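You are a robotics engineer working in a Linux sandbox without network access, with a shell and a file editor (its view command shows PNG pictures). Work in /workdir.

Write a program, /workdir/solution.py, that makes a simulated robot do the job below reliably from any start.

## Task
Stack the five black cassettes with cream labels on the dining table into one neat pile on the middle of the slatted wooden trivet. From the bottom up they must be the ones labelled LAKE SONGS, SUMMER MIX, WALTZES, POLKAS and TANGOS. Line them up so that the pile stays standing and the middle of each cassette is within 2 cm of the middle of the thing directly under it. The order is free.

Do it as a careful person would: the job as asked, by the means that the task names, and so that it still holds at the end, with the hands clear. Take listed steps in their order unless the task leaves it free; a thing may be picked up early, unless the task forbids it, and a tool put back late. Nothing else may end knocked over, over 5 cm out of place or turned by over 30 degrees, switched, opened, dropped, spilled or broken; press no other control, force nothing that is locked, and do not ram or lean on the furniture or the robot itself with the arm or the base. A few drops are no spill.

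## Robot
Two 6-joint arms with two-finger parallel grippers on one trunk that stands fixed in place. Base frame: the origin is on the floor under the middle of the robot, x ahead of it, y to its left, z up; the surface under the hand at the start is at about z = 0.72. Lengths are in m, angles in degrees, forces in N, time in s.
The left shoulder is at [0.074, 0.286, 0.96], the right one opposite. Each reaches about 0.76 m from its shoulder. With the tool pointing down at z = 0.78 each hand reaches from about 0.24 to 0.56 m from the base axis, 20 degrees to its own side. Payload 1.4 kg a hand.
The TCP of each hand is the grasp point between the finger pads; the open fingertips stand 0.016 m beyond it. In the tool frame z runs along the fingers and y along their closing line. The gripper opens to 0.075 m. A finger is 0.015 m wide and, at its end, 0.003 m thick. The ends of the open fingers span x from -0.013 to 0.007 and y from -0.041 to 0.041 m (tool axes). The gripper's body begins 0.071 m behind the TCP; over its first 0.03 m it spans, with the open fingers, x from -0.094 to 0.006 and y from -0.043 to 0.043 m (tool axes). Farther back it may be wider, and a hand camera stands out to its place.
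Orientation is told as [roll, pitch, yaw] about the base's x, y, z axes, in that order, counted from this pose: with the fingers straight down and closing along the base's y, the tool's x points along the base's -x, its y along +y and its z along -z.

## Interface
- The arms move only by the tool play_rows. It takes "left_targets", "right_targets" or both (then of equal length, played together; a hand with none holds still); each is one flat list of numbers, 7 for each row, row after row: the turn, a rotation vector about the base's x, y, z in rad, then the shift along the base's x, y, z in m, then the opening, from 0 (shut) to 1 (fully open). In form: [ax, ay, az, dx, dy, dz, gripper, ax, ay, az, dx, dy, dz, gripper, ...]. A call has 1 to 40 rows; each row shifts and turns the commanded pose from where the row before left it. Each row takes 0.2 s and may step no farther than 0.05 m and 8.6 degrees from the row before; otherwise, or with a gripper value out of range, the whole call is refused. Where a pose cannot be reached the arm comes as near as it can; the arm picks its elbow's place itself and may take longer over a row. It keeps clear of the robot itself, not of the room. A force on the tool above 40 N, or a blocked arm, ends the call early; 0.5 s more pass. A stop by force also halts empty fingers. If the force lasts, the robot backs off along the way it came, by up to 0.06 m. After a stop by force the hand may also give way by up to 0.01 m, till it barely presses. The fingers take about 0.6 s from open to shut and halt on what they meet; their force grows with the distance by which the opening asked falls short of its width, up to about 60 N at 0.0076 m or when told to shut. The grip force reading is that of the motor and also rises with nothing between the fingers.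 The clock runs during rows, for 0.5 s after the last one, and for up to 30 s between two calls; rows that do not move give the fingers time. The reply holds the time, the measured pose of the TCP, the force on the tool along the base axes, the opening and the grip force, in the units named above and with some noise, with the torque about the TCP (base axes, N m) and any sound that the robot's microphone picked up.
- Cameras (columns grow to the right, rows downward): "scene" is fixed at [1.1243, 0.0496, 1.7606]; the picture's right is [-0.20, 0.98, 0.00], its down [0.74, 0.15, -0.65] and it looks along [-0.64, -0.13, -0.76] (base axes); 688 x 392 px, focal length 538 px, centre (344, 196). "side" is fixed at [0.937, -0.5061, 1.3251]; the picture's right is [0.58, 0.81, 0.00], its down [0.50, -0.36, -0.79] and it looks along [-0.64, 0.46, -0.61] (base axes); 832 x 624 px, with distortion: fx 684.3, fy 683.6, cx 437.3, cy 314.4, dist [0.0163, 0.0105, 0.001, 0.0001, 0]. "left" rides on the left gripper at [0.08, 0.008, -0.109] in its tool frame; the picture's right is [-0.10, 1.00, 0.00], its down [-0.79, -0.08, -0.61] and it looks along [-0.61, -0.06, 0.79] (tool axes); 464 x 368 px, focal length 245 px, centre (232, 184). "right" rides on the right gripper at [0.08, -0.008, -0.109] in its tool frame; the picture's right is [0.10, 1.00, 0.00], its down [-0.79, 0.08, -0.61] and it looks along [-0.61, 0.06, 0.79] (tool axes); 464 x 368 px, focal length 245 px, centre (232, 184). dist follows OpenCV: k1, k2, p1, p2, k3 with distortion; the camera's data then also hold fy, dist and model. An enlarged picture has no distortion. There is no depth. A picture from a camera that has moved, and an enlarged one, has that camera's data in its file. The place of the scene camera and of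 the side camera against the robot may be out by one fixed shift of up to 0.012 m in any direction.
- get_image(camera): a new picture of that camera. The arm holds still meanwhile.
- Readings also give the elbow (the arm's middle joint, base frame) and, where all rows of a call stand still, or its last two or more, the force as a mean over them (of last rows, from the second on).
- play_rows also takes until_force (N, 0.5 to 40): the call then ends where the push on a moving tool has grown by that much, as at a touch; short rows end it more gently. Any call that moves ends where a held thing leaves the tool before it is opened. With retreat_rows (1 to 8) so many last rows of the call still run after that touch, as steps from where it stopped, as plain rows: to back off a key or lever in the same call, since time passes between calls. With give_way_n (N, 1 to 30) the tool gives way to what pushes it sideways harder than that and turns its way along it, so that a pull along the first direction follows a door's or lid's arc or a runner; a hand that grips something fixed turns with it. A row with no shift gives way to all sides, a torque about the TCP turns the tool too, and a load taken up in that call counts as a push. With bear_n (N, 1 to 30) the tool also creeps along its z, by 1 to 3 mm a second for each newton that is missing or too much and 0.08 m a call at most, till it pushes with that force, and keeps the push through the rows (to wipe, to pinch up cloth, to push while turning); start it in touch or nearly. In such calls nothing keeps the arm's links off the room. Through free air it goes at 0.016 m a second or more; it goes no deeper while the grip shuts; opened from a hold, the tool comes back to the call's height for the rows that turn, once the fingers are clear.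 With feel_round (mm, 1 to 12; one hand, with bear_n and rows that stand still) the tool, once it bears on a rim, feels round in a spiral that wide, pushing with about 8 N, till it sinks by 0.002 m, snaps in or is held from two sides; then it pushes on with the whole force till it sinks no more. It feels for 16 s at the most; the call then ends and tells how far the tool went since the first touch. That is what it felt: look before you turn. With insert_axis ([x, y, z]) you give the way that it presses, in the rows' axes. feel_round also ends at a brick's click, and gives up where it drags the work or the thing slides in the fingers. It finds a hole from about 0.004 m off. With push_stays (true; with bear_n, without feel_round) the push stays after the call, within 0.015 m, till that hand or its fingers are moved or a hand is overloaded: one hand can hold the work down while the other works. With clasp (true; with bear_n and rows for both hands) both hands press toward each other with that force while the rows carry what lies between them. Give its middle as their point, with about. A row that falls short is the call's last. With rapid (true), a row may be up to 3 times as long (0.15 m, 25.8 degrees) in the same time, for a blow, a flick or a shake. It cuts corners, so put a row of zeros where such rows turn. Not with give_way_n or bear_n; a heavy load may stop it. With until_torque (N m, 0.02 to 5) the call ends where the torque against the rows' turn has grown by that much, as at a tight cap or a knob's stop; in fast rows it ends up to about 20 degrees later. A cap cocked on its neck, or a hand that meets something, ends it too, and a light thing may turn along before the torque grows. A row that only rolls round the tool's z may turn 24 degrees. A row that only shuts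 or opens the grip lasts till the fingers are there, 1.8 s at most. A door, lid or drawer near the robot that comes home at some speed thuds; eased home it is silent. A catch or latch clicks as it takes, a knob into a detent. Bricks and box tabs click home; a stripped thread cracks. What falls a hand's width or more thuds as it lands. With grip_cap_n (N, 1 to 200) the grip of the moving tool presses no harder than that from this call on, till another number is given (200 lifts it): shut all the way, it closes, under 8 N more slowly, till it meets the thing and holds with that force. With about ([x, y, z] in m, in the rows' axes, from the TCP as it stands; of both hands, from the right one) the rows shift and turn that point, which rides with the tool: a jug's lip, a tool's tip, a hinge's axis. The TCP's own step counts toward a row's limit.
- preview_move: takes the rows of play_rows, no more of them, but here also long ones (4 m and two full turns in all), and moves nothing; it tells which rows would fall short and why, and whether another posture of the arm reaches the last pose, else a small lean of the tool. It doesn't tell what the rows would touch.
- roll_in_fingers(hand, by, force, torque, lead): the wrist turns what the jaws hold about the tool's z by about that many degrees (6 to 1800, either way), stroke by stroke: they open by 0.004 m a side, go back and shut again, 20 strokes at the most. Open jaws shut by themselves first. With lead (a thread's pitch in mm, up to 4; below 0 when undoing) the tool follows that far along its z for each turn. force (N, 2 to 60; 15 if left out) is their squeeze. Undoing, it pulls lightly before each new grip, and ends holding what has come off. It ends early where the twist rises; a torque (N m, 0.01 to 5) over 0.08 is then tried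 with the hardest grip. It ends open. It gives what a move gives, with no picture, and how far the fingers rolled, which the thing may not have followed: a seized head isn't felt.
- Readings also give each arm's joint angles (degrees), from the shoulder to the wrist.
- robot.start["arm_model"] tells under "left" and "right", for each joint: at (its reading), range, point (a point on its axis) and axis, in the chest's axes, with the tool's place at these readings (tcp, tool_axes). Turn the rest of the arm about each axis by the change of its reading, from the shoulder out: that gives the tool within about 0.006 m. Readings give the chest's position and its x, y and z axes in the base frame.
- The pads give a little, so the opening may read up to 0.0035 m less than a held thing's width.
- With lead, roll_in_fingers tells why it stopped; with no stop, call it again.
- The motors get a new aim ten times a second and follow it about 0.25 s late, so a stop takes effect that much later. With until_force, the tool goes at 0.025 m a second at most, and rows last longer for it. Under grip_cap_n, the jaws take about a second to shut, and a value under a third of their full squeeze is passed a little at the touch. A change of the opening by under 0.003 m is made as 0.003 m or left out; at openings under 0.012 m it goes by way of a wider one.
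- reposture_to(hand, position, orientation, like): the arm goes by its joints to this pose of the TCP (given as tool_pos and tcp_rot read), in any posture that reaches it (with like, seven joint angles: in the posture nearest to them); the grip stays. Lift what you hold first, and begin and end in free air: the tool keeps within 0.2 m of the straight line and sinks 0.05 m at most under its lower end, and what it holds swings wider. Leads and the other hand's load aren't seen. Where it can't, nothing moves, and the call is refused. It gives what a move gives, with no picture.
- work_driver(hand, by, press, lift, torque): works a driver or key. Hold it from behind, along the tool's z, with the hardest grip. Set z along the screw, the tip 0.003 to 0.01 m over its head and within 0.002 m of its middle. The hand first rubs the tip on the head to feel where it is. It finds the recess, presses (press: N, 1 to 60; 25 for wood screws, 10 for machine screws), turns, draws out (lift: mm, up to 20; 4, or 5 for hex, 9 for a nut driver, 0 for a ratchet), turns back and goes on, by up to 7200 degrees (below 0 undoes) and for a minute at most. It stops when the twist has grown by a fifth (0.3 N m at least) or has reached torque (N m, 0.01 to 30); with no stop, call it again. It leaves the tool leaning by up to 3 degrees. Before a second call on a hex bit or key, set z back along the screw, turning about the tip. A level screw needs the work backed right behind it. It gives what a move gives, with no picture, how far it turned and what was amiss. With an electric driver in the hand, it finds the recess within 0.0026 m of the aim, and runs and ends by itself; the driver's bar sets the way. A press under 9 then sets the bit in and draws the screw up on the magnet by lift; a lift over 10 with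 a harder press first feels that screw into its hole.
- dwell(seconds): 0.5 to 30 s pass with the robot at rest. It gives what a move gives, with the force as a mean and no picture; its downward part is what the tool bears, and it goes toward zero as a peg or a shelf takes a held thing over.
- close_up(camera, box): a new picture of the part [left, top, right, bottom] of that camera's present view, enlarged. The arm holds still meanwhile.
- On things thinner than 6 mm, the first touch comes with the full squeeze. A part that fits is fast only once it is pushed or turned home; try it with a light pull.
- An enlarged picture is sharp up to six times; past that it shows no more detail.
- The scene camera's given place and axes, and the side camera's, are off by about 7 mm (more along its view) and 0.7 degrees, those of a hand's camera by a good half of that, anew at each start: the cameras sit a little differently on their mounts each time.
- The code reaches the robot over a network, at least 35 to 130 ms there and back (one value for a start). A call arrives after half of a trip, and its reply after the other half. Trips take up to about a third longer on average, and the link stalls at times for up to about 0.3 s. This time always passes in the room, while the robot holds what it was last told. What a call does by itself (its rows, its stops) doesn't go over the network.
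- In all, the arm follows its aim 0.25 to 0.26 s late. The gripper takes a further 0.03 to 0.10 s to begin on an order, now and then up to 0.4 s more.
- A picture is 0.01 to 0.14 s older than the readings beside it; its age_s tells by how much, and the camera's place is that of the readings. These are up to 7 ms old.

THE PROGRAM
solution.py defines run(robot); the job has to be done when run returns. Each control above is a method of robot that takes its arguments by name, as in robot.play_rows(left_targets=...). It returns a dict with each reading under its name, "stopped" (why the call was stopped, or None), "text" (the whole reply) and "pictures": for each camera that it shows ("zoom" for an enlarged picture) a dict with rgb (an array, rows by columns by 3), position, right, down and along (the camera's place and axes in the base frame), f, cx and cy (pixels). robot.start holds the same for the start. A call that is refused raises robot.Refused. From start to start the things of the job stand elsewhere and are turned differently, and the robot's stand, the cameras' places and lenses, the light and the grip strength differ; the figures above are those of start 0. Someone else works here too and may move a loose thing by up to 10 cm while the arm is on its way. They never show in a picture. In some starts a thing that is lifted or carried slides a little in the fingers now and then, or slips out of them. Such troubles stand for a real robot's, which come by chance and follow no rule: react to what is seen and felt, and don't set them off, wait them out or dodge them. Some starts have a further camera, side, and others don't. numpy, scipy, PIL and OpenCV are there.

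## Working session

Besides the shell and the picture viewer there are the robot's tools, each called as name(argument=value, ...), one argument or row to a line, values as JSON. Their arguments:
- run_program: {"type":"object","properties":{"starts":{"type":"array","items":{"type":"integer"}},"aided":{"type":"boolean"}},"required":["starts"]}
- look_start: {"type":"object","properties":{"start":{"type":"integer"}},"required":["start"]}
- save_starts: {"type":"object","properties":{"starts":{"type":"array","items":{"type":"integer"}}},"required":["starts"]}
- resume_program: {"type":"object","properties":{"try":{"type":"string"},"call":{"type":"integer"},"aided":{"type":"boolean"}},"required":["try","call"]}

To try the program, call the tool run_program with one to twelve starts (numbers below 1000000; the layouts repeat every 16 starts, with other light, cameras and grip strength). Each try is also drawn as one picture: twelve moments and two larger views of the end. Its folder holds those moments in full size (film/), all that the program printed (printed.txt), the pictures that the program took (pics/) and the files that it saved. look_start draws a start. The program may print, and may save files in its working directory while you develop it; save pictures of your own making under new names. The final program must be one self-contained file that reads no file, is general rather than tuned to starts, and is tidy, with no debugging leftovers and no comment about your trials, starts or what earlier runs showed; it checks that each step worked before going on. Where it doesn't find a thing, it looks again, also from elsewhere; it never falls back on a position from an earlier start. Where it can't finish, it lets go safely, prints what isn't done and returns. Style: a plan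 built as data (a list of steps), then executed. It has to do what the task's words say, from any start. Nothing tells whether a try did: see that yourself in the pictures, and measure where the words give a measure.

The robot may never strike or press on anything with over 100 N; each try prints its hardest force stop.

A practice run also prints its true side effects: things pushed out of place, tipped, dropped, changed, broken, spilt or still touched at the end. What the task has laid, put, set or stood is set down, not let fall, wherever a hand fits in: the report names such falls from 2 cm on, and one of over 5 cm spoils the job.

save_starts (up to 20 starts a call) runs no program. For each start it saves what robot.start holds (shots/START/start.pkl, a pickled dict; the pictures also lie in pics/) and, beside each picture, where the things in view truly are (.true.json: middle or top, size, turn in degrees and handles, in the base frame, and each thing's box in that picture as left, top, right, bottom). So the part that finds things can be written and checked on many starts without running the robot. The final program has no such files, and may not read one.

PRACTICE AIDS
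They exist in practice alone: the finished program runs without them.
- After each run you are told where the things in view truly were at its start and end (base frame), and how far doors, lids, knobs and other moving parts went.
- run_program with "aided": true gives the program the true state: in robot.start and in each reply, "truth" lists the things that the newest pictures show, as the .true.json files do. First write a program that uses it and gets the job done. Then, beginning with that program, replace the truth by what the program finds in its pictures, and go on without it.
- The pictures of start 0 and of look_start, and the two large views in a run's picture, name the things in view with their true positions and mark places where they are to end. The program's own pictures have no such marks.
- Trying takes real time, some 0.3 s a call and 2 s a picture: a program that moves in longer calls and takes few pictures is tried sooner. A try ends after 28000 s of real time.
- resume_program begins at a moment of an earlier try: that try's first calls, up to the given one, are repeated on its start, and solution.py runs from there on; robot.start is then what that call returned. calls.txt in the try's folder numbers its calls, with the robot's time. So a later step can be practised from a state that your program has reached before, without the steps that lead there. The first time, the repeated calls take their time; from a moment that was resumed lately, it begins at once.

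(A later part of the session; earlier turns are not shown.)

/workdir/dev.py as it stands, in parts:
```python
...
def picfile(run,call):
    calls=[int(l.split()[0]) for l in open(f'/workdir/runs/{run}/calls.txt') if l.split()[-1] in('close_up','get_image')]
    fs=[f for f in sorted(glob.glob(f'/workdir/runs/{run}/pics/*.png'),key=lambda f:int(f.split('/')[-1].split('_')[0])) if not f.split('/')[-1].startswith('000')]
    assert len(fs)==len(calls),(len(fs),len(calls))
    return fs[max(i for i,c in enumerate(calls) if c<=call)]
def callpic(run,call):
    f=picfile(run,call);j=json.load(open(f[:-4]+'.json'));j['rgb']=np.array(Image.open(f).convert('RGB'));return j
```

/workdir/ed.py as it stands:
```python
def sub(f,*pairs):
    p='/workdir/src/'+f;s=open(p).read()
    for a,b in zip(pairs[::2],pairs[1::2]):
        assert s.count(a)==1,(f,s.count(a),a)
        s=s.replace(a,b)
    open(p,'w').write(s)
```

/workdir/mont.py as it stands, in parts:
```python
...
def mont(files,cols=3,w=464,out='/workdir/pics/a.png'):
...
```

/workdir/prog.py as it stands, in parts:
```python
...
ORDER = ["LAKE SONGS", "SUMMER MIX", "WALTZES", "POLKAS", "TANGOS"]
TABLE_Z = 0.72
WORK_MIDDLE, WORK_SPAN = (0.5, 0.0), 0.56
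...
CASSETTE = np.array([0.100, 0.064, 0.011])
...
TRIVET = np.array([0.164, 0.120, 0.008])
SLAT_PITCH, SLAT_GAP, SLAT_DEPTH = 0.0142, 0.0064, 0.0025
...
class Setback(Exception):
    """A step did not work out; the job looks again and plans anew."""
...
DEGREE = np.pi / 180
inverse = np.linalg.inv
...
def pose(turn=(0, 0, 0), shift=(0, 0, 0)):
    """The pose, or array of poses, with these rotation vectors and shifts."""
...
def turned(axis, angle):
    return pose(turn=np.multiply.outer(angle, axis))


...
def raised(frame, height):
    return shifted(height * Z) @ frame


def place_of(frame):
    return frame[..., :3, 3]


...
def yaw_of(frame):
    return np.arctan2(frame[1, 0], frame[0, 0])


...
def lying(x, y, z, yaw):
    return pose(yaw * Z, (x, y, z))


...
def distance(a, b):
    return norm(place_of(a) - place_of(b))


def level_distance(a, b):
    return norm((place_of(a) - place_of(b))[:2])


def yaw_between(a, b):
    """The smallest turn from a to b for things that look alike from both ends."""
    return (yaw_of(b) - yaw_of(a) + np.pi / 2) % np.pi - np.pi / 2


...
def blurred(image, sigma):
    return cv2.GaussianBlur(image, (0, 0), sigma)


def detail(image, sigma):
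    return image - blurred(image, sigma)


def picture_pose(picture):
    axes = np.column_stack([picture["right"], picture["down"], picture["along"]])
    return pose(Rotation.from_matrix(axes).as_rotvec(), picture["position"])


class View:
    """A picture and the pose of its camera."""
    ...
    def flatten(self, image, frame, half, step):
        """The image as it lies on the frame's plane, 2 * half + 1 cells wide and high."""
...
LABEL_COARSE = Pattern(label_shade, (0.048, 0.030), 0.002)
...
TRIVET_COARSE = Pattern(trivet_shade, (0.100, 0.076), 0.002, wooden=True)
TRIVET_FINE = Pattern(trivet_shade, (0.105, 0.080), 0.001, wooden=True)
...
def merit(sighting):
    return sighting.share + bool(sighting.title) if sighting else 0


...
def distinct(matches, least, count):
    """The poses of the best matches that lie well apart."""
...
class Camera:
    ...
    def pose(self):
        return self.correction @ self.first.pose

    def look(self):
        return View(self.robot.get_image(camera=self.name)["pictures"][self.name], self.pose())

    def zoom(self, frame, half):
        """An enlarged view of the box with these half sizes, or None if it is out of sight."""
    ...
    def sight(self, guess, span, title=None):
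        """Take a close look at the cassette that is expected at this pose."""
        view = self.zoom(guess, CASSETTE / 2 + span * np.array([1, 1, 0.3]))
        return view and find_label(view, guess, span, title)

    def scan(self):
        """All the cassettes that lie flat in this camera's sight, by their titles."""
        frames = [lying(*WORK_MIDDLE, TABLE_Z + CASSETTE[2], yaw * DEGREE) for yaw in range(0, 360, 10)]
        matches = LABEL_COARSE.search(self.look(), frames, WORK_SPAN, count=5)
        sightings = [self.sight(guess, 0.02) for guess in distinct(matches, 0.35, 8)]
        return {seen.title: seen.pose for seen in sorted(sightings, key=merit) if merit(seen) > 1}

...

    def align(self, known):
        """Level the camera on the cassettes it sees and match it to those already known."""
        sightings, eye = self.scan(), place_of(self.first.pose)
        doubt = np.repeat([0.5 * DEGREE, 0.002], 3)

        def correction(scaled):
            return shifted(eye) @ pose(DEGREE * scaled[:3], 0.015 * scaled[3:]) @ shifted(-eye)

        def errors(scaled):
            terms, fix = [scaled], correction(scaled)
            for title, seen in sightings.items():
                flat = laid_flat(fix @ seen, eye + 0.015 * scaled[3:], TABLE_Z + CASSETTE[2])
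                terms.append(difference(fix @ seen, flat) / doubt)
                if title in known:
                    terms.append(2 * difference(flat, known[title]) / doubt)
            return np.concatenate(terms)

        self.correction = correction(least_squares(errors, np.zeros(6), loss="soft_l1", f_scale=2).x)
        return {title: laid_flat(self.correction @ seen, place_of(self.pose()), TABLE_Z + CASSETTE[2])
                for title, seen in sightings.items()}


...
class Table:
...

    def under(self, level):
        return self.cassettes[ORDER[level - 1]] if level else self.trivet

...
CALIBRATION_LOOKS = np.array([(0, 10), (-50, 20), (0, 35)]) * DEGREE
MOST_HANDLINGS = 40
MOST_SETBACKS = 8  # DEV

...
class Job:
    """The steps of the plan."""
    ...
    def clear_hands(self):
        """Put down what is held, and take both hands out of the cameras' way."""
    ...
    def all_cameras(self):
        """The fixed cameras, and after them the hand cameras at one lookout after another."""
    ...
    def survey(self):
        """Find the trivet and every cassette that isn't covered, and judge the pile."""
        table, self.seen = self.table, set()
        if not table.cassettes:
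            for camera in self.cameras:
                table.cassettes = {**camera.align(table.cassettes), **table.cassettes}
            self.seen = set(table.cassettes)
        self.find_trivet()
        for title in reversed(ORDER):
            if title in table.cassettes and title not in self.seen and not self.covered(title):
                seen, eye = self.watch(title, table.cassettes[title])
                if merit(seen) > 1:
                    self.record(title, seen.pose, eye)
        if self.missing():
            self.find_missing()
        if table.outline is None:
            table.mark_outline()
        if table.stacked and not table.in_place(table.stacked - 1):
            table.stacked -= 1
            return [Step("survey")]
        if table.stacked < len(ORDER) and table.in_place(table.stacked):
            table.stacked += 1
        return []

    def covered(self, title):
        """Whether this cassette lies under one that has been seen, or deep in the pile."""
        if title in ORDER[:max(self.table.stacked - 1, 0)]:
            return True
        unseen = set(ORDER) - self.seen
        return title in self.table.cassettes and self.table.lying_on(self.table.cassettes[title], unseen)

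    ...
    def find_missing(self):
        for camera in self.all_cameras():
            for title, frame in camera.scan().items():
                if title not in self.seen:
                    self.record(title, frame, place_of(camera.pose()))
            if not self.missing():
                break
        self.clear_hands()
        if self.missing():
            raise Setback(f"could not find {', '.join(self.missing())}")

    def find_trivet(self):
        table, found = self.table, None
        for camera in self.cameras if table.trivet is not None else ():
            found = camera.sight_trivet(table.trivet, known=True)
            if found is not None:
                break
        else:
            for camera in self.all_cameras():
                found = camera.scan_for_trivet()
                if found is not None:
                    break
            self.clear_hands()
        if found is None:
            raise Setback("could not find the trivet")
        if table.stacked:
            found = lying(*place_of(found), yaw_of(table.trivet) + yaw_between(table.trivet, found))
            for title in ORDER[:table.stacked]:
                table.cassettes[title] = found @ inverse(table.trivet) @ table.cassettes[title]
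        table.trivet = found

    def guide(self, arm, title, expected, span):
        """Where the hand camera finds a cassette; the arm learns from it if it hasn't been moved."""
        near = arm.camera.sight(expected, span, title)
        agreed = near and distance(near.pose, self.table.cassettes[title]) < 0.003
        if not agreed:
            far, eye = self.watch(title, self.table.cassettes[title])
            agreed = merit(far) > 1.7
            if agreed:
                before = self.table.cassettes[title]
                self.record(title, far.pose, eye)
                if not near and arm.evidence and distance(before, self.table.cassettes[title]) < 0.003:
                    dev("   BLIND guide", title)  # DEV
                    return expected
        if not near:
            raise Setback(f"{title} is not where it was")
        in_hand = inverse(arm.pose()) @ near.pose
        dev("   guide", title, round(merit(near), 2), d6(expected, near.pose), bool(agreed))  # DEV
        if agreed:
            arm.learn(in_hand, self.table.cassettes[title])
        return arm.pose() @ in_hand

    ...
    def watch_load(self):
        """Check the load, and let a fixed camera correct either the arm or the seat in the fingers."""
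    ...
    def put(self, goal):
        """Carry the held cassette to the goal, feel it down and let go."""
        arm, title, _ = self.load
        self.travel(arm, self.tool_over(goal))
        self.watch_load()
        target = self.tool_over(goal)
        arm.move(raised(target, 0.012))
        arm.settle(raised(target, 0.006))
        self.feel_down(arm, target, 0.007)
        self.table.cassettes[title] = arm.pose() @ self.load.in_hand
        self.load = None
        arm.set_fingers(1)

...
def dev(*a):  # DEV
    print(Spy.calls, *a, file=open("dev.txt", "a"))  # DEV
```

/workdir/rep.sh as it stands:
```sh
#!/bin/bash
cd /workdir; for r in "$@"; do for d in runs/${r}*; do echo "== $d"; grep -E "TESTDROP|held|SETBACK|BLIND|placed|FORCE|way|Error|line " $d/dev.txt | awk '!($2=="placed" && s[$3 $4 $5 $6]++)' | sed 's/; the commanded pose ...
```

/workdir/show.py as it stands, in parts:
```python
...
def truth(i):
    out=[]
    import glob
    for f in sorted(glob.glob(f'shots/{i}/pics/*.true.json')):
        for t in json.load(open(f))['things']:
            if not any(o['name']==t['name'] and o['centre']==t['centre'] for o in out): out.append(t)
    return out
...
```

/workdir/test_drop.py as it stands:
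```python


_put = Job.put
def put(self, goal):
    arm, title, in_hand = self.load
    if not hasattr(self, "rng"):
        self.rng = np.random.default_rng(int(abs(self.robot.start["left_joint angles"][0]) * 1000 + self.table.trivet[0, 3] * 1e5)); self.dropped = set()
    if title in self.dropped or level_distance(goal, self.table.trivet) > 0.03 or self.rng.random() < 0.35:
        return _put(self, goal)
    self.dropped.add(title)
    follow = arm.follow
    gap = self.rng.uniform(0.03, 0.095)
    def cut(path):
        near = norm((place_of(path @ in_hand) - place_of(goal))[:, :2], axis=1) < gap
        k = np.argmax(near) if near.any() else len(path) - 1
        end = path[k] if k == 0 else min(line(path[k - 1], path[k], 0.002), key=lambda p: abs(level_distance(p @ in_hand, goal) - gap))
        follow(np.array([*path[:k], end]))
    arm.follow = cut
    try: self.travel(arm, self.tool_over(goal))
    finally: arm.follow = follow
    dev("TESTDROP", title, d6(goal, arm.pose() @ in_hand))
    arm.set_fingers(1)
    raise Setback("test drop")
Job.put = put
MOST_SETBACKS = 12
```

```bash
cd /workdir && cp prog.py solution.py; ./rep.sh 019 | grep -v "held seen" | cut -c1-110; grep trivet runs/019_start1/dev.txt | head -12; grep -h "trivet s" runs/018*/dev.txt runs/019_start[023568]/dev.txt | awk '{print $3,$5}' | sort | awk '{a[$1]=a[$1]" "$2} END{for(k in a)print k,a[k]}' | cut -c1-600
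```

```text
== runs/019_start0
56 way LAKE SONGS None 2.16 ['take', 'put'] heading -30 inward 0.0
70 TESTDROP LAKE SONGS [-15.3 68.6 20.9]mm [ 0.3 0.6 -13.6]deg
71 SETBACK put test drop 
89 way LAKE SONGS LAKE SONGS 4.39 ['take', 'put'] heading -30 inward 0.0
123 way LAKE SONGS None 0.88 ['take', 'put'] heading -30 inward 0.0
157 placed LAKE SONGS [ 0.4 0.3 11. ]mm [ 0. 0. 159.2]deg
157 way SUMMER MIX None 0.86 ['take', 'put'] heading -30 inward 0.0005
173 TESTDROP SUMMER MIX [ -7.6 -42.1 13.3]mm [-0.2 0.3 -8.7]deg
174 SETBACK put test drop 
192 placed LAKE SONGS [ 0.7 0.3 11. ]mm [ 0. 0. 159.1]deg
192 way SUMMER MIX SUMMER MIX 3.82 ['take', 'put'] heading -30 inward 0.0008
230 way SUMMER MIX None 0.86 ['take', 'put'] heading -30 inward 0.0008
262 placed SUMMER MIX [-0.6 -1.1 11. ]mm [0. 0. 0.1]deg
262 way WALTZES None 0.88 ['take', 'put'] heading -30 inward 0.0005
295 placed WALTZES [ 2.6 2.1 11. ]mm [ -0. -0. -179.8]deg
295 way POLKAS None 0.89 ['take', 'put'] heading 150 inward 0.0019
311 TESTDROP POLKAS [-89.4 32.6 13.5]mm [ 0.1 0.4 57.3]deg
312 SETBACK put test drop 
328 placed WALTZES [ 3. 1.9 11. ]mm [ -0. -0. -179.9]deg
328 way POLKAS None 0.89 ['take', 'put'] heading 150 inward 0.0021
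357 placed POLKAS [-0. 1. 11.]mm [0. 0. 0.2]deg
357 way TANGOS None 1.05 ['take', 'put'] heading 151 inward 0.0023
372 TESTDROP TANGOS [-57.3 -24.9 15.6]mm [-0.1 0.2 27.7]deg
373 SETBACK put test drop 
387 placed POLKAS [ 0.3 1.2 11. ]mm [0. 0. 0.1]deg
387 way TANGOS None 0.92 ['take', 'put'] heading 150 inward 0.0025
414 placed TANGOS [-1.4 -0.5 11. ]mm [0. 0. 0.1]deg
== runs/019_start1
56 way LAKE SONGS None 1.1 ['take', 'put'] heading 0 inward 0.0
90 placed LAKE SONGS [ 1.6 -1.7 11. ]mm [ 0. 0. -78.]deg
90 way SUMMER MIX None 1.14 ['take', 'put'] heading 0 inward 0.0024
105 TESTDROP SUMMER MIX [ -1.6 -83. 14.6]mm [ -0.3 0. -142.8]deg
106 SETBACK put test drop 
138 SETBACK survey could not find the trivet 
168 SETBACK survey could not find the trivet 
199 SETBACK survey could not find the trivet 
229 SETBACK survey could not find the trivet 
257 SETBACK survey could not find the trivet 
289 SETBACK survey could not find the trivet 
318 SETBACK survey could not find the trivet 
350 SETBACK survey could not find the trivet 
383 SETBACK survey could not find the trivet 
416 SETBACK survey could not find the trivet 
447 SETBACK survey could not find the trivet 
== runs/019_start14
57 way LAKE SONGS None 1.86 ['take', 'put'] heading -5 inward 0.0
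72 TESTDROP LAKE SONGS [-31.4 70. 20.1]mm [ 0.1 0.7 -24.2]deg
73 SETBACK put test drop 
91 way LAKE SONGS None 1.86 ['take', 'put'] heading -5 inward 0.0
123 placed LAKE SONGS [ 1. -1. 11.]mm [ 0. 0. -53.9]deg
123 way SUMMER MIX None 1.28 ['take', 'put'] heading -5 inward 0.0015
139 TESTDROP SUMMER MIX [ -6.8 -44.1 13.1]mm [ -0.5 0.6 -13.3]deg
140 SETBACK put test drop 
167 placed LAKE SONGS [ 1.1 -0.9 11. ]mm [ 0. 0. -53.7]deg
167 way SUMMER MIX SUMMER MIX 4.32 ['take', 'put'] heading -5 inward 0.0014
201 way SUMMER MIX None 1.16 ['take', 'put'] heading -5 inward 0.0014
236 placed SUMMER MIX [ 1.9 -0.1 11. ]mm [0. 0. 0.1]deg
236 way WALTZES None 1.17 ['take', 'put'] heading -5 inward 0.0023
244 SETBACK take WALTZES is not where it was 
261 way WALTZES None 1.77 ['take', 'put'] heading -5 inward 0.0023
293 placed WALTZES [ 1.6 1.1 11. ]mm [ -0. -0. -179.9]deg
293 way POLKAS None 1.19 ['take', 'put'] heading 175 inward 0.0029
308 TESTDROP POLKAS [-79.2 9.7 15.2]mm [ 0.1 -0.1 34. ]deg
309 SETBACK put test drop 
325 placed WALTZES [ 2.8 0.9 11. ]mm [ 0. 0. 179.9]deg
325 way POLKAS None 2.79 ['take', 'put'] heading 175 inward 0.0035
357 placed POLKAS [-2. -1.3 11. ]mm [ 0. 0. -0.2]deg
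357 way TANGOS None 1.22 ['take', 'put'] heading 175 inward 0.0027
374 TESTDROP TANGOS [-64.6 -58.2 13.9]mm [ 0. 0.3 43.7]deg
375 SETBACK put test drop 
390 placed POLKAS [ 0.9 3.5 11. ]mm [ 0. 0. -3.7]deg
390 way TANGOS None 1.31 ['take', 'put'] heading 172 inward 0.0042
418 placed TANGOS [-1.8 -2.1 11. ]mm [0. 0. 0.3]deg
== runs/019_start2
54 way LAKE SONGS None 1.01 ['take', 'put'] heading 5 inward 0.0
85 placed LAKE SONGS [-0. 0.5 11. ]mm [ 0. 0. -57.9]deg
85 way SUMMER MIX None 1.85 ['take', 'put'] heading 5 inward 0.0005
94 SETBACK take SUMMER MIX is not where it was 
112 way SUMMER MIX None 2.1 ['take', 'put'] heading 5 inward 0.0005
126 TESTDROP SUMMER MIX [-21.3 -63.4 13.3]mm [ -0.3 0.3 -17.4]deg
127 SETBACK put test drop 
145 way SUMMER MIX None 1.18 ['take', 'put'] heading 5 inward 0.0005
179 placed SUMMER MIX [ 0.2 -0.9 11. ]mm [ 0. 0. -0.1]deg
179 way WALTZES None 1.19 ['take', 'put'] heading 5 inward 0.0001
193 TESTDROP WALTZES [-82.1 20.9 16.1]mm [ -0. 0. -32.7]deg
194 SETBACK put test drop 
240 placed SUMMER MIX [ 0.4 -1. 11. ]mm [ 0. 0. -0.1]deg
240 way WALTZES None 1.02 ['take', 'put'] heading 5 inward 0.0002
269 placed WALTZES [-0.8 5.8 11. ]mm [0. 0. 0.2]deg
269 way POLKAS None 1.02 ['take', 'put'] heading 5 inward 0.0029
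285 TESTDROP POLKAS [-47.2 -21.8 16.2]mm [ 0.1 0.4 -27. ]deg
286 SETBACK put test drop 
368 SETBACK survey could not find POLKAS 
421 placed WALTZES [ 0.1 6.1 11. ]mm [0. 0. 0.2]deg
421 way POLKAS None 1.02 ['take', 'put'] heading 5 inward 0.0031
453 placed POLKAS [-1. -1.5 11. ]mm [0. 0. 0.]deg
453 way TANGOS None 1.26 ['take', 'put'] heading 5 inward 0.0023
481 placed TANGOS [-0.2 -0.6 11. ]mm [ 0. 0. 180.]deg
== runs/019_start3
55 way LAKE SONGS None 2.26 ['take', 'put'] heading -5 inward 0.0
88 placed LAKE SONGS [ 2.4 -1. 11. ]mm [ -0. -0. -105.]deg
88 way SUMMER MIX None 1.14 ['take', 'put'] heading -5 inward 0.0026
121 placed SUMMER MIX [ 1.7 2.6 11. ]mm [ 0. 0. -0.1]deg
121 way WALTZES None 1.16 ['take', 'put'] heading -5 inward 0.0033
140 TESTDROP WALTZES [-29.4 26. 13.2]mm [ -0.4 -0.3 -168.5]deg
141 SETBACK put test drop 
159 way WALTZES None 1.16 ['take', 'put'] heading -5 inward 0.0033
188 placed WALTZES [-0.9 -2.8 11. ]mm [ -0. -0. -180.]deg
188 way POLKAS None 1.16 ['take', 'put'] heading 175 inward 0.003
203 STOPPED stopped in row 6 (right hand): the held thing left the tool ['t: 256.4', "right joints allow a tur
203 SETBACK put the right arm was stopped: stopped in row 6 (right hand): the held thing left the tool 
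210 way POLKAS None 1.17 ['take', 'put'] heading 175 inward 0.0031
223 STOPPED stopped in row 5 (right hand): the held thing left the tool ['t: 281.6', "right joints allow a tur
223 SETBACK put the right arm was stopped: stopped in row 5 (right hand): the held thing left the tool 
230 way POLKAS None 1.16 ['take', 'put'] heading 175 inward 0.0031
243 STOPPED stopped in row 5 (right hand): the held thing left the tool ['t: 307.2', "right joints allow a tur
243 SETBACK put the right arm was stopped: stopped in row 5 (right hand): the held thing left the tool 
250 way POLKAS None 1.17 ['take', 'put'] heading 175 inward 0.0031
276 placed POLKAS [-0. -0. 11.]mm [ 0. 0. -0.1]deg
276 way TANGOS None 2.37 ['take', 'put'] heading 175 inward 0.003
303 placed TANGOS [ 0.2 -0.1 11. ]mm [ -0. -0. -179.5]deg
== runs/019_start5
52 way LAKE SONGS None 2.52 ['take', 'put'] heading 0 inward 0.0
67 TESTDROP LAKE SONGS [ 1.1 78.6 21.2]mm [ -0.4 1.1 -29.2]deg
68 SETBACK put test drop 
85 way LAKE SONGS None 1.17 ['take', 'put'] heading 0 inward 0.0
116 placed LAKE SONGS [ 0.6 -1.2 11. ]mm [ -0. -0. -178.1]deg
116 way SUMMER MIX None 3.28 ['take', 'put'] heading 0 inward 0.0014
125 SETBACK take SUMMER MIX is not where it was 
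141 way SUMMER MIX None 2.18 ['take', 'put'] heading 0 inward 0.0013
174 placed SUMMER MIX [ 0.6 1.5 11. ]mm [ 0. 0. -0.]deg
174 way WALTZES None 1.35 ['take', 'put'] heading 0 inward 0.001
188 STOPPED stopped in row 11 (left hand): the held thing left the tool ['t: 218.8', "left joints allow a turn
188 SETBACK put the left arm was stopped: stopped in row 11 (left hand): the held thing left the tool 
204 way WALTZES None 1.24 ['take', 'put'] heading 0 inward 0.001
233 placed WALTZES [ 0.4 -2.2 11. ]mm [ 0. 0. -0.1]deg
233 way POLKAS None 1.27 ['take', 'put'] heading 0 inward 0.0019
247 TESTDROP POLKAS [-73.8 -1. 16.3]mm [ 0. -0.1 -27.4]deg
248 SETBACK put test drop 
282 placed WALTZES [ 4.1 -2.1 11. ]mm [ 0. 0. -1.9]deg
282 way POLKAS None 1.27 ['take', 'put'] heading -2 inward 0.0033
311 placed POLKAS [-2.3 -0.1 11. ]mm [0. 0. 0.1]deg
311 way TANGOS None 1.84 ['take', 'put'] heading -2 inward 0.0023
337 placed TANGOS [-1.6 2.2 11. ]mm [ -0. -0. -179.9]deg
== runs/019_start6
53 way LAKE SONGS None 2.74 ['take', 'put'] heading -5 inward 0.0
86 placed LAKE SONGS [-0.4 -1.7 11. ]mm [ 0. 0. -14.3]deg
86 way SUMMER MIX None 1.52 ['take', 'put'] heading -5 inward 0.0018
100 TESTDROP SUMMER MIX [-14.4 -30.4 12.2]mm [ -1.2 -0.3 -166.5]deg
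101 SETBACK put test drop 
119 placed LAKE SONGS [-0.4 -1.6 11. ]mm [ 0. 0. -14.2]deg
119 way SUMMER MIX None 1.7 ['take', 'put'] heading -5 inward 0.0017
149 placed SUMMER MIX [ 1.9 0.8 11. ]mm [ 0. 0. 179.7]deg
149 way WALTZES None 1.44 ['take', 'put'] heading 174 inward 0.0013
184 placed WALTZES [ 1.8 1.6 11. ]mm [0. 0. 0.]deg
184 way POLKAS None 1.51 ['take', 'put'] heading 175 inward 0.0014
198 TESTDROP POLKAS [-64.1 30.4 14.2]mm [-0.1 0.6 39.6]deg
199 SETBACK put test drop 
215 placed WALTZES [ 5.5 1.4 11. ]mm [ 0. 0. -1.8]deg
215 way POLKAS None 1.86 ['take', 'put'] heading 173 inward 0.0033
246 placed POLKAS [-3.8 0.4 11. ]mm [0. 0. 0.1]deg
246 way TANGOS None 1.59 ['take', 'put'] heading 173 inward 0.0014
262 TESTDROP TANGOS [-40.4 -35.2 15. ]mm [ 0.1 0.3 22.2]deg
263 SETBACK put test drop 
278 placed POLKAS [-3.5 1.4 11. ]mm [ 0. 0. -0.7]deg
278 way TANGOS None 1.84 ['take', 'put'] heading 172 inward 0.0015
306 placed TANGOS [ 0.1 -0.8 11. ]mm [0. 0. 0.2]deg
== runs/019_start8
53 way LAKE SONGS None 3.67 ['take', 'put'] heading -10 inward 0.0
68 TESTDROP LAKE SONGS [-2. 74.5 20.9]mm [ 0. 0.8 -18.9]deg
69 SETBACK put test drop 
87 way LAKE SONGS None 1.86 ['take', 'put'] heading -10 inward 0.0
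121 placed LAKE SONGS [ 0.9 -1.4 11. ]mm [ -0. -0. -176.]deg
121 way SUMMER MIX None 1.05 ['take', 'put'] heading -10 inward 0.0016
129 SETBACK take SUMMER MIX is not where it was 
147 way SUMMER MIX None 1.02 ['take', 'put'] heading -10 inward 0.0017
161 TESTDROP SUMMER MIX [-39.1 -78.6 13.6]mm [ 0. 0.2 -19.6]deg
162 SETBACK put test drop 
180 way SUMMER MIX None 1.02 ['take', 'put'] heading -10 inward 0.0016
209 placed SUMMER MIX [ 1. 2.2 11. ]mm [0. 0. 0.2]deg
209 way WALTZES None 1.05 ['take', 'put'] heading -10 inward 0.0015
225 TESTDROP WALTZES [-41.1 21.2 13.3]mm [ -0. -0. -166.3]deg
226 SETBACK put test drop 
243 way WALTZES None 1.05 ['take', 'put'] heading -10 inward 0.0015
274 placed WALTZES [ 1.8 0.9 11. ]mm [ -0. -0. -180.]deg
274 way POLKAS None 1.06 ['take', 'put'] heading 170 inward 0.0024
305 placed POLKAS [ 0.2 0.3 11. ]mm [0. 0. 0.2]deg
305 way TANGOS None 1.78 ['take', 'put'] heading 170 inward 0.0025
321 TESTDROP TANGOS [-54.7 -33.7 15.1]mm [-0.1 0.4 19.3]deg
322 SETBACK put test drop 
338 way POLKAS None 1.37 ['take', 'put'] heading 170 inward 0.0024
365 placed POLKAS [-1.6 -1.1 11. ]mm [0. 0. 0.]deg
365 way TANGOS None 1.08 ['take', 'put'] heading 170 inward 0.0016
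395 placed TANGOS [ 0.3 -0.8 11. ]mm [ 0. 0. -0.1]deg
24    trivet scene 0.82 0.82 0.002
85    trivet scene 0.43 0.43 0.0
109    trivet scene 0.29 0.28 0.015
110    trivet side 0.26 0.24 0.016
112    trivet scene 0.29 0.29 0.0141
113    trivet scene 0.17 0.18 0.0014
115    trivet side 0.28 0.28 0.001
118    trivet left 0.31 0.3 0.0151
121    trivet left 0.4 0.38 0.0158
124    trivet left 0.36 0.36 0.0014
125    trivet left 0.25 0.24 0.03
126    trivet left 0.35 0.25 0.0327
side  0.47
scene  0.26 0.3 0.31 0.31 0.32 0.32 0.32 0.32 0.32 0.34 0.34 0.34 0.35 0.35 0.35 0.35 0.36 0.36 0.36 0.36 0.36 0.37 0.37 0.37 0.37 0.38 0.38 0.38 0.38 0.38 0.38 0.38 0.39 0.39 0.39 0.39 0.39 0.39 0.39 0.39 0.39 0.39 0.39 0.39 0.4 0.4 0.4 0.4 0.41 0.41 0.41 0.41 0.41 0.41 0.41 0.41 0.42 0.42 0.42 0.42 0.43 0.43 0.43 0.43 0.43 0.43 0.44 0.44 0.44 0.44 0.45 0.45 0.45 0.45 0.45 0.45 0.45 0.45 0.45 0.45 0.45 0.45 0.46 0.47 0.47 0.47 0.47 0.47 0.47 0.48 0.48 0.48 0.49 0.49 0.49 0.5 0.5 0.5 0.5 0.5 0.51 0.51 0.53 0.54 0.54 0.54 0.54 0.72 0.72 0.73 0.76 0.77 0.78 0.79 0.79 0.79 0.83 0.83 0.85 0.85 0.8
```

```bash
cd /workdir && cat > t18.py <<'E'
from dev import *
import re,show,prog
def trivet(i):
    tv=[t for t in show.truth(i%16) if 'trivet' in t['name']][0];return lying(*tv['centre'][:2],.728-SLAT_DEPTH,tv['yaw']*DEGREE)
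def search(P,view,frames,span,lim):
    source=np.log(blurred(view.rgb[...,0],.7)+20);reach,(across,along)=int(span/P.step),P.half;best=[]
    for f in frames:
        flat=detail(view.flatten(source,f,P.half+reach,P.step),.006/P.step)
        if lim: flat=flat/np.sqrt(blurred(flat*flat,.006/P.step)+lim**2);g=.3
        else:g=.03
        e=cv2.boxFilter(flat*flat,-1,P.image.shape[::-1]);s=cv2.matchTemplate(flat,P.image,cv2.TM_CCORR)/np.sqrt(e[along:-along,across:-across]+g**2)
        _,v,_,c=cv2.minMaxLoc(s);best.append((v,(np.array(c)-reach)*P.step))
    return max(best,key=lambda b:b[0])
for run in sorted(glob.glob('runs/019*')+glob.glob('runs/018*'))[:]:
    run=run[5:];i=int(run.split('start')[1]);T=trivet(i)
    ls=[l.split() for l in open(f'runs/{run}/dev.txt') if re.search('trivet s',l)]
    ls=[ls[0]]+sorted(ls,key=lambda l:float(l[3]))[:1]+([ls[2],ls[3]] if run=='019_start1' else [])
    for l in ls:
        p=callpic(run,int(l[0]));v=View(p,picture_pose(p));o=[]
        for lim in (0,.05,.1,.2):
            s,c=search(TRIVET_FINE,v,T@turned(Z,np.arange(-2,3)*DEGREE),.03,lim)
            n=search(TRIVET_FINE,v,T@turned(Z,np.arange(20,170,30)*DEGREE),.03,lim)[0]
            o.append('%.2f (%3.0f,%3.0f) null %.2f'%(s,*(c*1e3),n))
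        print(run.ljust(12),l[0].rjust(3),l[2].ljust(5),*o,sep=' | ')
E
python3 t18.py
```

```text
018_start10  |  24 | scene | 0.84 ( -1,-10) null 0.05 | 0.76 ( -1,-10) null 0.05 | 0.77 ( -1,-10) null 0.05 | 0.77 ( -1,-10) null 0.05
018_start10  | 179 | scene | 0.32 ( -2,-10) null 0.07 | 0.33 (-17,-10) null 0.06 | 0.33 (-17,-10) null 0.06 | 0.32 (-17,-10) null 0.05
018_start11  |  22 | scene | 0.83 (  1, -5) null 0.04 | 0.72 (  1, -5) null 0.03 | 0.74 (  1, -5) null 0.03 | 0.75 (  1, -5) null 0.03
018_start11  | 298 | scene | 0.41 (  1, -5) null 0.08 | 0.31 (-14, -5) null 0.09 | 0.31 (-14, -5) null 0.08 | 0.32 (  1, -5) null 0.08
018_start14  |  24 | scene | 0.82 ( -1,  9) null 0.03 | 0.71 ( -1,  9) null 0.03 | 0.73 ( -1,  9) null 0.03 | 0.74 ( -1,  9) null 0.03
018_start14  | 217 | scene | 0.34 ( -1,  9) null 0.07 | 0.30 (-16,  8) null 0.06 | 0.30 ( -1,  8) null 0.06 | 0.30 ( -1,  9) null 0.06
018_start2   |  22 | scene | 0.83 (  6,  5) null 0.04 | 0.73 (  6,  5) null 0.04 | 0.74 (  6,  5) null 0.04 | 0.75 (  6,  5) null 0.03
018_start2   | 144 | scene | 0.34 (  6,  4) null 0.05 | 0.34 (  6,  4) null 0.05 | 0.34 (  6,  4) null 0.05 | 0.34 (  6,  4) null 0.05
018_start3   |  24 | scene | 0.81 (-12,  2) null 0.05 | 0.70 (-12,  2) null 0.06 | 0.71 (-12,  2) null 0.06 | 0.72 (-12,  2) null 0.05
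018_start3   | 212 | scene | 0.31 (-12,  1) null 0.06 | 0.28 (  3,  0) null 0.07 | 0.28 (  3,  0) null 0.07 | 0.28 (-12,  1) null 0.07
018_start5   |  21 | scene | 0.79 (-28, 21) null 0.06 | 0.71 (-28, 21) null 0.06 | 0.72 (-28, 21) null 0.06 | 0.73 (-28, 21) null 0.06
018_start5   | 220 | scene | 0.38 (-28, 20) null 0.05 | 0.35 (-28, 21) null 0.04 | 0.35 (-28, 21) null 0.04 | 0.35 (-28, 21) null 0.04
018_start6   |  22 | scene | 0.79 (  9, -7) null 0.05 | 0.70 (  9, -7) null 0.07 | 0.71 (  9, -7) null 0.06 | 0.72 (  9, -7) null 0.05
018_start6   | 205 | scene | 0.39 (  8, -7) null 0.13 | 0.32 (  8, -7) null 0.12 | 0.33 (  8, -7) null 0.12 | 0.33 (  8, -7) null 0.11
018_start8   |  23 | scene | 0.82 ( -4,  1) null 0.06 | 0.74 ( -4,  0) null 0.04 | 0.75 ( -4,  1) null 0.04 | 0.75 ( -4,  1) null 0.04
018_start8   | 207 | scene | 0.34 ( 11,  1) null 0.10 | 0.34 ( 11,  1) null 0.08 | 0.34 ( 11,  1) null 0.08 | 0.33 ( 11,  1) null 0.08
018_start9   |  22 | scene | 0.85 (-10,  7) null 0.04 | 0.74 (-10,  7) null 0.05 | 0.76 (-10,  7) null 0.05 | 0.77 (-10,  7) null 0.05
018_start9   | 157 | scene | 0.30 (-10,  7) null 0.06 | 0.31 (-10,  7) null 0.06 | 0.31 (-10,  7) null 0.06 | 0.31 (-10,  7) null 0.06
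019_start0   |  24 | scene | 0.89 ( -1, 11) null 0.06 | 0.77 ( -1, 11) null 0.05 | 0.79 ( -1, 11) null 0.05 | 0.80 ( -1, 11) null 0.05
019_start0   | 376 | scene | 0.38 (-16, 10) null 0.06 | 0.35 (-16, 10) null 0.05 | 0.35 (-16, 10) null 0.05 | 0.35 (-16, 10) null 0.05
019_start1   |  24 | scene | 0.82 (  0,  0) null 0.05 | 0.72 (  0,  0) null 0.04 | 0.73 (  0,  0) null 0.04 | 0.74 (  0,  0) null 0.04
019_start1   | 113 | scene | 0.12 ( 14,-24) null 0.33 | 0.12 ( 28,-23) null 0.31 | 0.12 ( 28,-23) null 0.31 | 0.11 ( 28,-23) null 0.31
019_start1   | 109 | scene | 0.29 (-14,  0) null 0.11 | 0.34 (-14,  0) null 0.10 | 0.33 (-14,  0) null 0.10 | 0.31 (-14,  0) null 0.10
019_start1   | 110 | side  | 0.27 ( -4, -5) null 0.12 | 0.27 ( -4, -5) null 0.10 | 0.27 ( -4, -5) null 0.10 | 0.26 ( -4, -5) null 0.10
019_start14  |  24 | scene | 0.82 ( -1,  9) null 0.03 | 0.71 ( -1,  9) null 0.03 | 0.73 ( -1,  9) null 0.03 | 0.74 ( -1,  9) null 0.03
019_start14  | 378 | scene | 0.32 ( -1,  9) null 0.08 | 0.29 (-16,  8) null 0.08 | 0.29 ( -1,  8) null 0.08 | 0.29 ( -1,  8) null 0.08
019_start2   |  22 | scene | 0.83 (  6,  5) null 0.04 | 0.73 (  6,  5) null 0.04 | 0.74 (  6,  5) null 0.04 | 0.75 (  6,  5) null 0.03
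019_start2   | 289 | scene | 0.31 (  6,  4) null 0.05 | 0.31 (  6,  4) null 0.06 | 0.31 (  6,  4) null 0.06 | 0.31 (  6,  4) null 0.05
019_start3   |  24 | scene | 0.81 (-12,  2) null 0.05 | 0.70 (-12,  2) null 0.06 | 0.71 (-12,  2) null 0.06 | 0.72 (-12,  2) null 0.05
019_start3   | 144 | scene | 0.31 (-13,  1) null 0.08 | 0.28 (-12,  1) null 0.08 | 0.28 (-12,  1) null 0.08 | 0.28 (-13,  1) null 0.08
019_start5   |  21 | scene | 0.79 (-28, 21) null 0.06 | 0.71 (-28, 21) null 0.06 | 0.72 (-28, 21) null 0.06 | 0.73 (-28, 21) null 0.06
019_start5   | 309 | scene | 0.39 (-28, 21) null 0.05 | 0.36 (-28, 21) null 0.05 | 0.36 (-28, 21) null 0.05 | 0.36 (-28, 21) null 0.05
019_start6   |  22 | scene | 0.79 (  9, -7) null 0.05 | 0.70 (  9, -7) null 0.07 | 0.71 (  9, -7) null 0.06 | 0.72 (  9, -7) null 0.05
019_start6   | 266 | scene | 0.33 (-21, -7) null 0.08 | 0.29 ( -7, -7) null 0.08 | 0.29 ( -7, -7) null 0.08 | 0.29 ( -7, -7) null 0.07
019_start8   |  23 | scene | 0.82 ( -4,  1) null 0.06 | 0.74 ( -4,  0) null 0.04 | 0.75 ( -4,  1) null 0.04 | 0.75 ( -4,  1) null 0.04
019_start8   | 229 | scene | 0.29 ( 11,  0) null 0.11 | 0.32 ( 11,  0) null 0.09 | 0.32 ( 11,  0) null 0.09 | 0.31 ( 11,  0) null 0.09
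```

```bash
cd /workdir && python3 - <<'E'
from dev import *;from mont import mont
mont([picfile('019_start1',109),picfile('019_start1',110),picfile('019_start2',289),picfile('019_start2',300),picfile('019_start2',310),picfile('019_start2',322)],3)
E
sed -n '/TESTDROP POLKAS/,/way POLKAS/p' runs/019_start2/dev.txt | cut -c1-120; sed -n '286,425p' runs/019_start2/calls.txt | awk '{printf "%s:%s ",$1,substr($4,1,4)}'
```

```text
285 TESTDROP POLKAS [-47.2 -21.8  16.2]mm [  0.1   0.4 -27. ]deg
286 SETBACK put test drop 
288       reset [-0.5 -0.7 -0.6]mm [-0.2  0.2  0.1]deg -> [-0.7 -0.4 -0.5]mm [-0.2  0.2  0.1]deg
289    trivet scene 0.36 0.36 0.001
340       reset [-1.4  0.1 -0.7]mm [-0.1  0.3  0. ]deg -> [-1.4  0.1 -0.7]mm [-0.1  0.3  0. ]deg
368       reset [-1.2 -0.3 -1.2]mm [ 0.1  0.3 -0. ]deg -> [-1.1 -0.4 -1.3]mm [ 0.1  0.3 -0. ]deg
368 SETBACK survey could not find POLKAS 
369    trivet scene 0.36 0.36 0.001
421       reset [ 0.2 -0.7 -2.3]mm [-0.1  0.2  0.1]deg -> [-0.8 -1.7 -2.2]mm [-0.3  0.4  0.1]deg
421    placed LAKE SONGS [-0.   0.5 11. ]mm [  0.    0.  -57.9]deg
421    placed SUMMER MIX [ 0.4 -1.  11. ]mm [ 0.   0.  -0.1]deg
421    placed WALTZES [ 0.1  6.1 11. ]mm [0.  0.  0.2]deg
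421    way POLKAS None 1.02 ['take', 'put'] heading 5 inward 0.0031
286:play 287:play 288:repo 289:clos 290:clos 291:clos 292:clos 293:clos 294:get_ 295:clos 296:clos 297:clos 298:clos 299:clos 300:clos 301:clos 302:clos 303:get_ 304:clos 305:clos 306:clos 307:clos 308:clos 309:clos 310:play 311:get_ 312:clos 313:clos 314:clos 315:clos 316:clos 317:clos 318:clos 319:clos 320:play 321:get_ 322:clos 323:clos 324:clos 325:clos 326:clos 327:clos 328:clos 329:clos 330:play 331:get_ 332:clos 333:clos 334:clos 335:clos 336:clos 337:clos 338:clos 339:play 340:repo 341:play 342:get_ 343:clos 344:clos 345:clos 346:clos 347:clos 348:clos 349:clos 350:clos 351:play 352:get_ 353:clos 354:clos 355:clos 356:clos 357:clos 358:clos 359:clos 360:clos 361:play 362:get_ 363:clos 364:clos 365:clos 366:clos 367:play 368:repo 369:clos 370:clos 371:clos 372:clos 373:clos 374:get_ 375:clos 376:clos 377:clos 378:clos 379:clos 380:clos 381:clos 382:clos 383:get_ 384:clos 385:clos 386:clos 387:clos 388:clos 389:clos 390:play 391:get_ 392:clos 393:clos 394:clos 395:clos 396:clos 397:clos 398:clos 399:clos 400:play 401:get_ 402:clos 403:clos 404:clos 405:clos 406:clos 407:clos 408:clos 409:clos 410:play 411:get_ 412:clos 413:clos 414:clos 415:clos 416:clos 417:clos 418:clos 419:clos 420:play 421:repo 422:play 423:clos 424:clos 425:prev 
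```

View /workdir/pics/a.png

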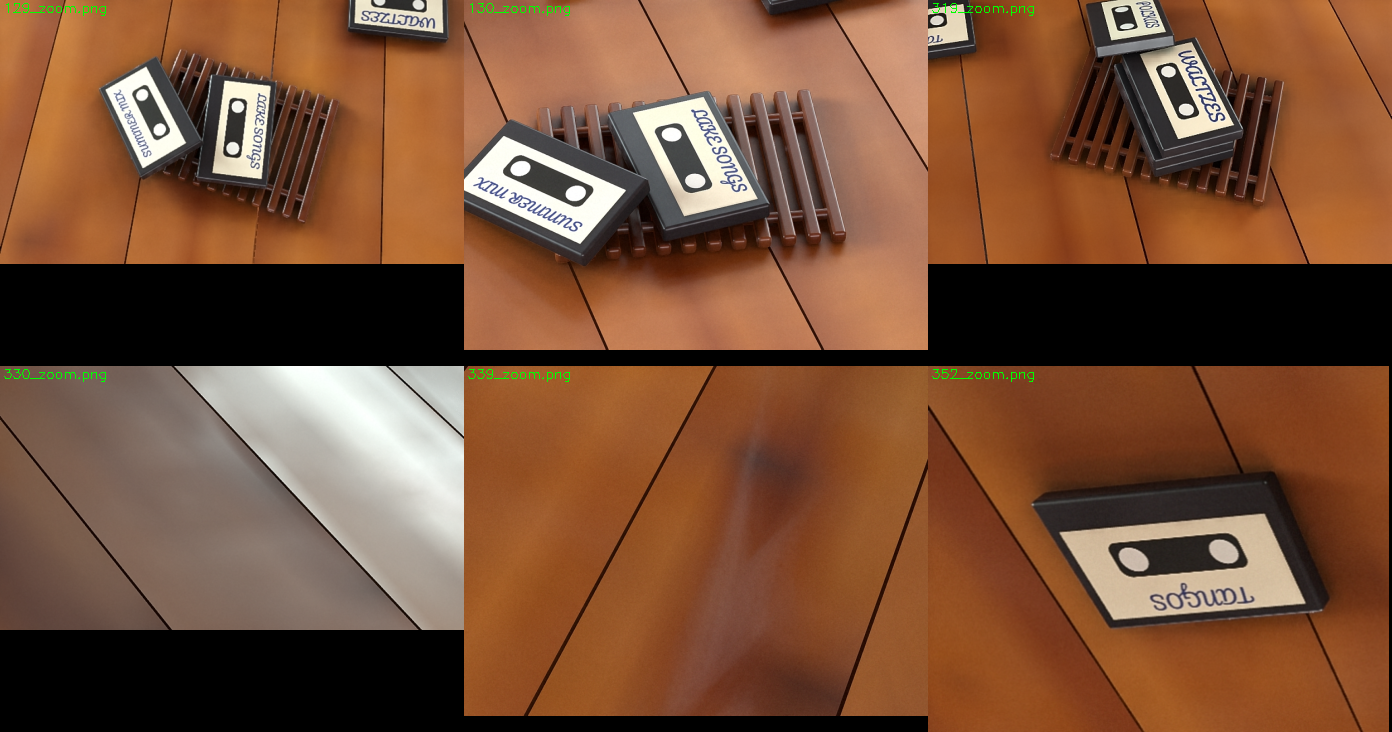

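```bash
cd /workdir && python3 - <<'E'
from ed import sub
s=open('src/30_vision.py').read()
a=s.index('    def scan(self):');b=s.index('    def align(self')
sub('30_vision.py',s[a:b],'''    def scan(self, pile=None):
        """All the cassettes in sight that lie flat, or lean against this pile, by their titles."""
        view, yaws = self.look(), turned(Z, np.arange(0, 360, 10) * DEGREE)
        flat = lying(*WORK_MIDDLE, TABLE_Z + CASSETTE[2], 0) @ yaws
        guesses = distinct(LABEL_COARSE.search(view, flat, WORK_SPAN, count=5), 0.35, 8)
        if pile is not None:
            leaning = [pile @ bearing @ pose(tilt * DEGREE * Y, (0.075, 0, 0.025)) @ yaw
                       for bearing in yaws[::3] for tilt in (22, 38, 54) for yaw in yaws]
            guesses += distinct(LABEL_COARSE.search(view, leaning, 0.03), 0.35, 3)
        sightings = [self.sight(guess, 0.02) for guess in guesses]
        return {seen.title: seen.pose for seen in sorted(sightings, key=merit) if merit(seen) > 1}

    def match_trivet(self, guess):
        """How well the slats match at the guess, and the score and pose of the best match near it."""
        view = self.zoom(guess, TRIVET / 2 + (0.04, 0.04, 0))
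        if view is None:
            return 0, 0, guess
        slats = raised(guess, -SLAT_DEPTH)
        there, _ = TRIVET_FINE.search(view, [slats], 0.003)[0]
        best, found = TRIVET_FINE.search(view, slats @ turned(Z, np.arange(-4, 5) * DEGREE), 0.03)[0]
        dev("   trivet", self.name, round(best, 2), round(there, 2), round(distance(slats, found), 4))  # DEV
        return there, best, raised(found, SLAT_DEPTH)

    def sees_trivet(self, known):
        """Whether the trivet still has this pose; most of it may be covered."""
        there, best, _ = self.match_trivet(known)
        return there > max(0.18, best - 0.08)

    def scan_for_trivet(self, least):
        frames = [lying(*WORK_MIDDLE, TABLE_Z + TRIVET[2], yaw * DEGREE) for yaw in range(0, 180, 3)]
        for guess in distinct(TRIVET_COARSE.search(self.look(), frames, WORK_SPAN), 0.2, 3):
            _, score, found = self.match_trivet(guess)
            if score > least:
                return found
        return None

''')
s=open('src/60_job.py').read()
a=s.index('    def find_trivet(self):');b=s.index('    def guide(self')
sub('60_job.py',s[a:b],'''    def find_trivet(self, cameras, least):
        """Seek the trivet with these cameras unless it is where it was; tells whether it was seen."""
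        known = self.table.trivet
        if known is not None and any(camera.sees_trivet(known) for camera in self.cameras):
            return True
        for camera in cameras:
            found = camera.scan_for_trivet(least)
            if found is not None:
                self.table.move_trivet(found)
                return True
        return False

''',
'''        self.find_trivet()
''','''        if not self.find_trivet(self.all_cameras(), BARE_MATCH if table.trivet is None else COVERED_MATCH):
            raise Setback("could not find the trivet")
        self.clear_hands()
''',
'camera.scan().items()','camera.scan(self.table.trivet).items()',
'''        self.watch_load()
        target =''','''        trivet = self.table.trivet
        if self.find_trivet(self.cameras, BARE_MATCH) and level_distance(trivet, self.table.trivet) > 0.003:
            raise Setback("the trivet has been moved")
        self.watch_load()
        target =''',
'MOST_HANDLINGS = 40\n','BARE_MATCH, COVERED_MATCH = 0.45, 0.25\nMOST_HANDLINGS = 40\n',
'MOST_SETBACKS = 8  # DEV','MOST_SETBACKS = 20')
sub('50_plan.py','''    def under(self, level):''','''    def move_trivet(self, found):
        """Note the trivet's new pose; the pile on it goes along."""
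        if self.stacked:
            found = lying(*place_of(found), yaw_of(self.trivet) + yaw_between(self.trivet, found))
            for title in ORDER[:self.stacked]:
                self.cassettes[title] = found @ inverse(self.trivet) @ self.cassettes[title]
        self.trivet = found

    def under(self, level):''')
E
./build.sh; sed -i 's/^MOST_SETBACKS = 12/MOST_SETBACKS = 10/; s/gap = self.rng.uniform(0.03, 0.095)/gap = self.rng.uniform(0.04, 0.08)/; s/self.rng.random() < 0.35/self.rng.random() < (0.7, 0.5, 0.2, 0.1, 0.0)[ORDER.index(title)]/' test_drop.py
cat > test_noside.py <<'E'


_init = Job.__init__
def init(self, robot):
    _init(self, robot); self.cameras = self.cameras[:1]
Job.__init__ = init
E
cat prog.py test_drop.py test_noside.py > solution.py
```

```text
(no output)
```

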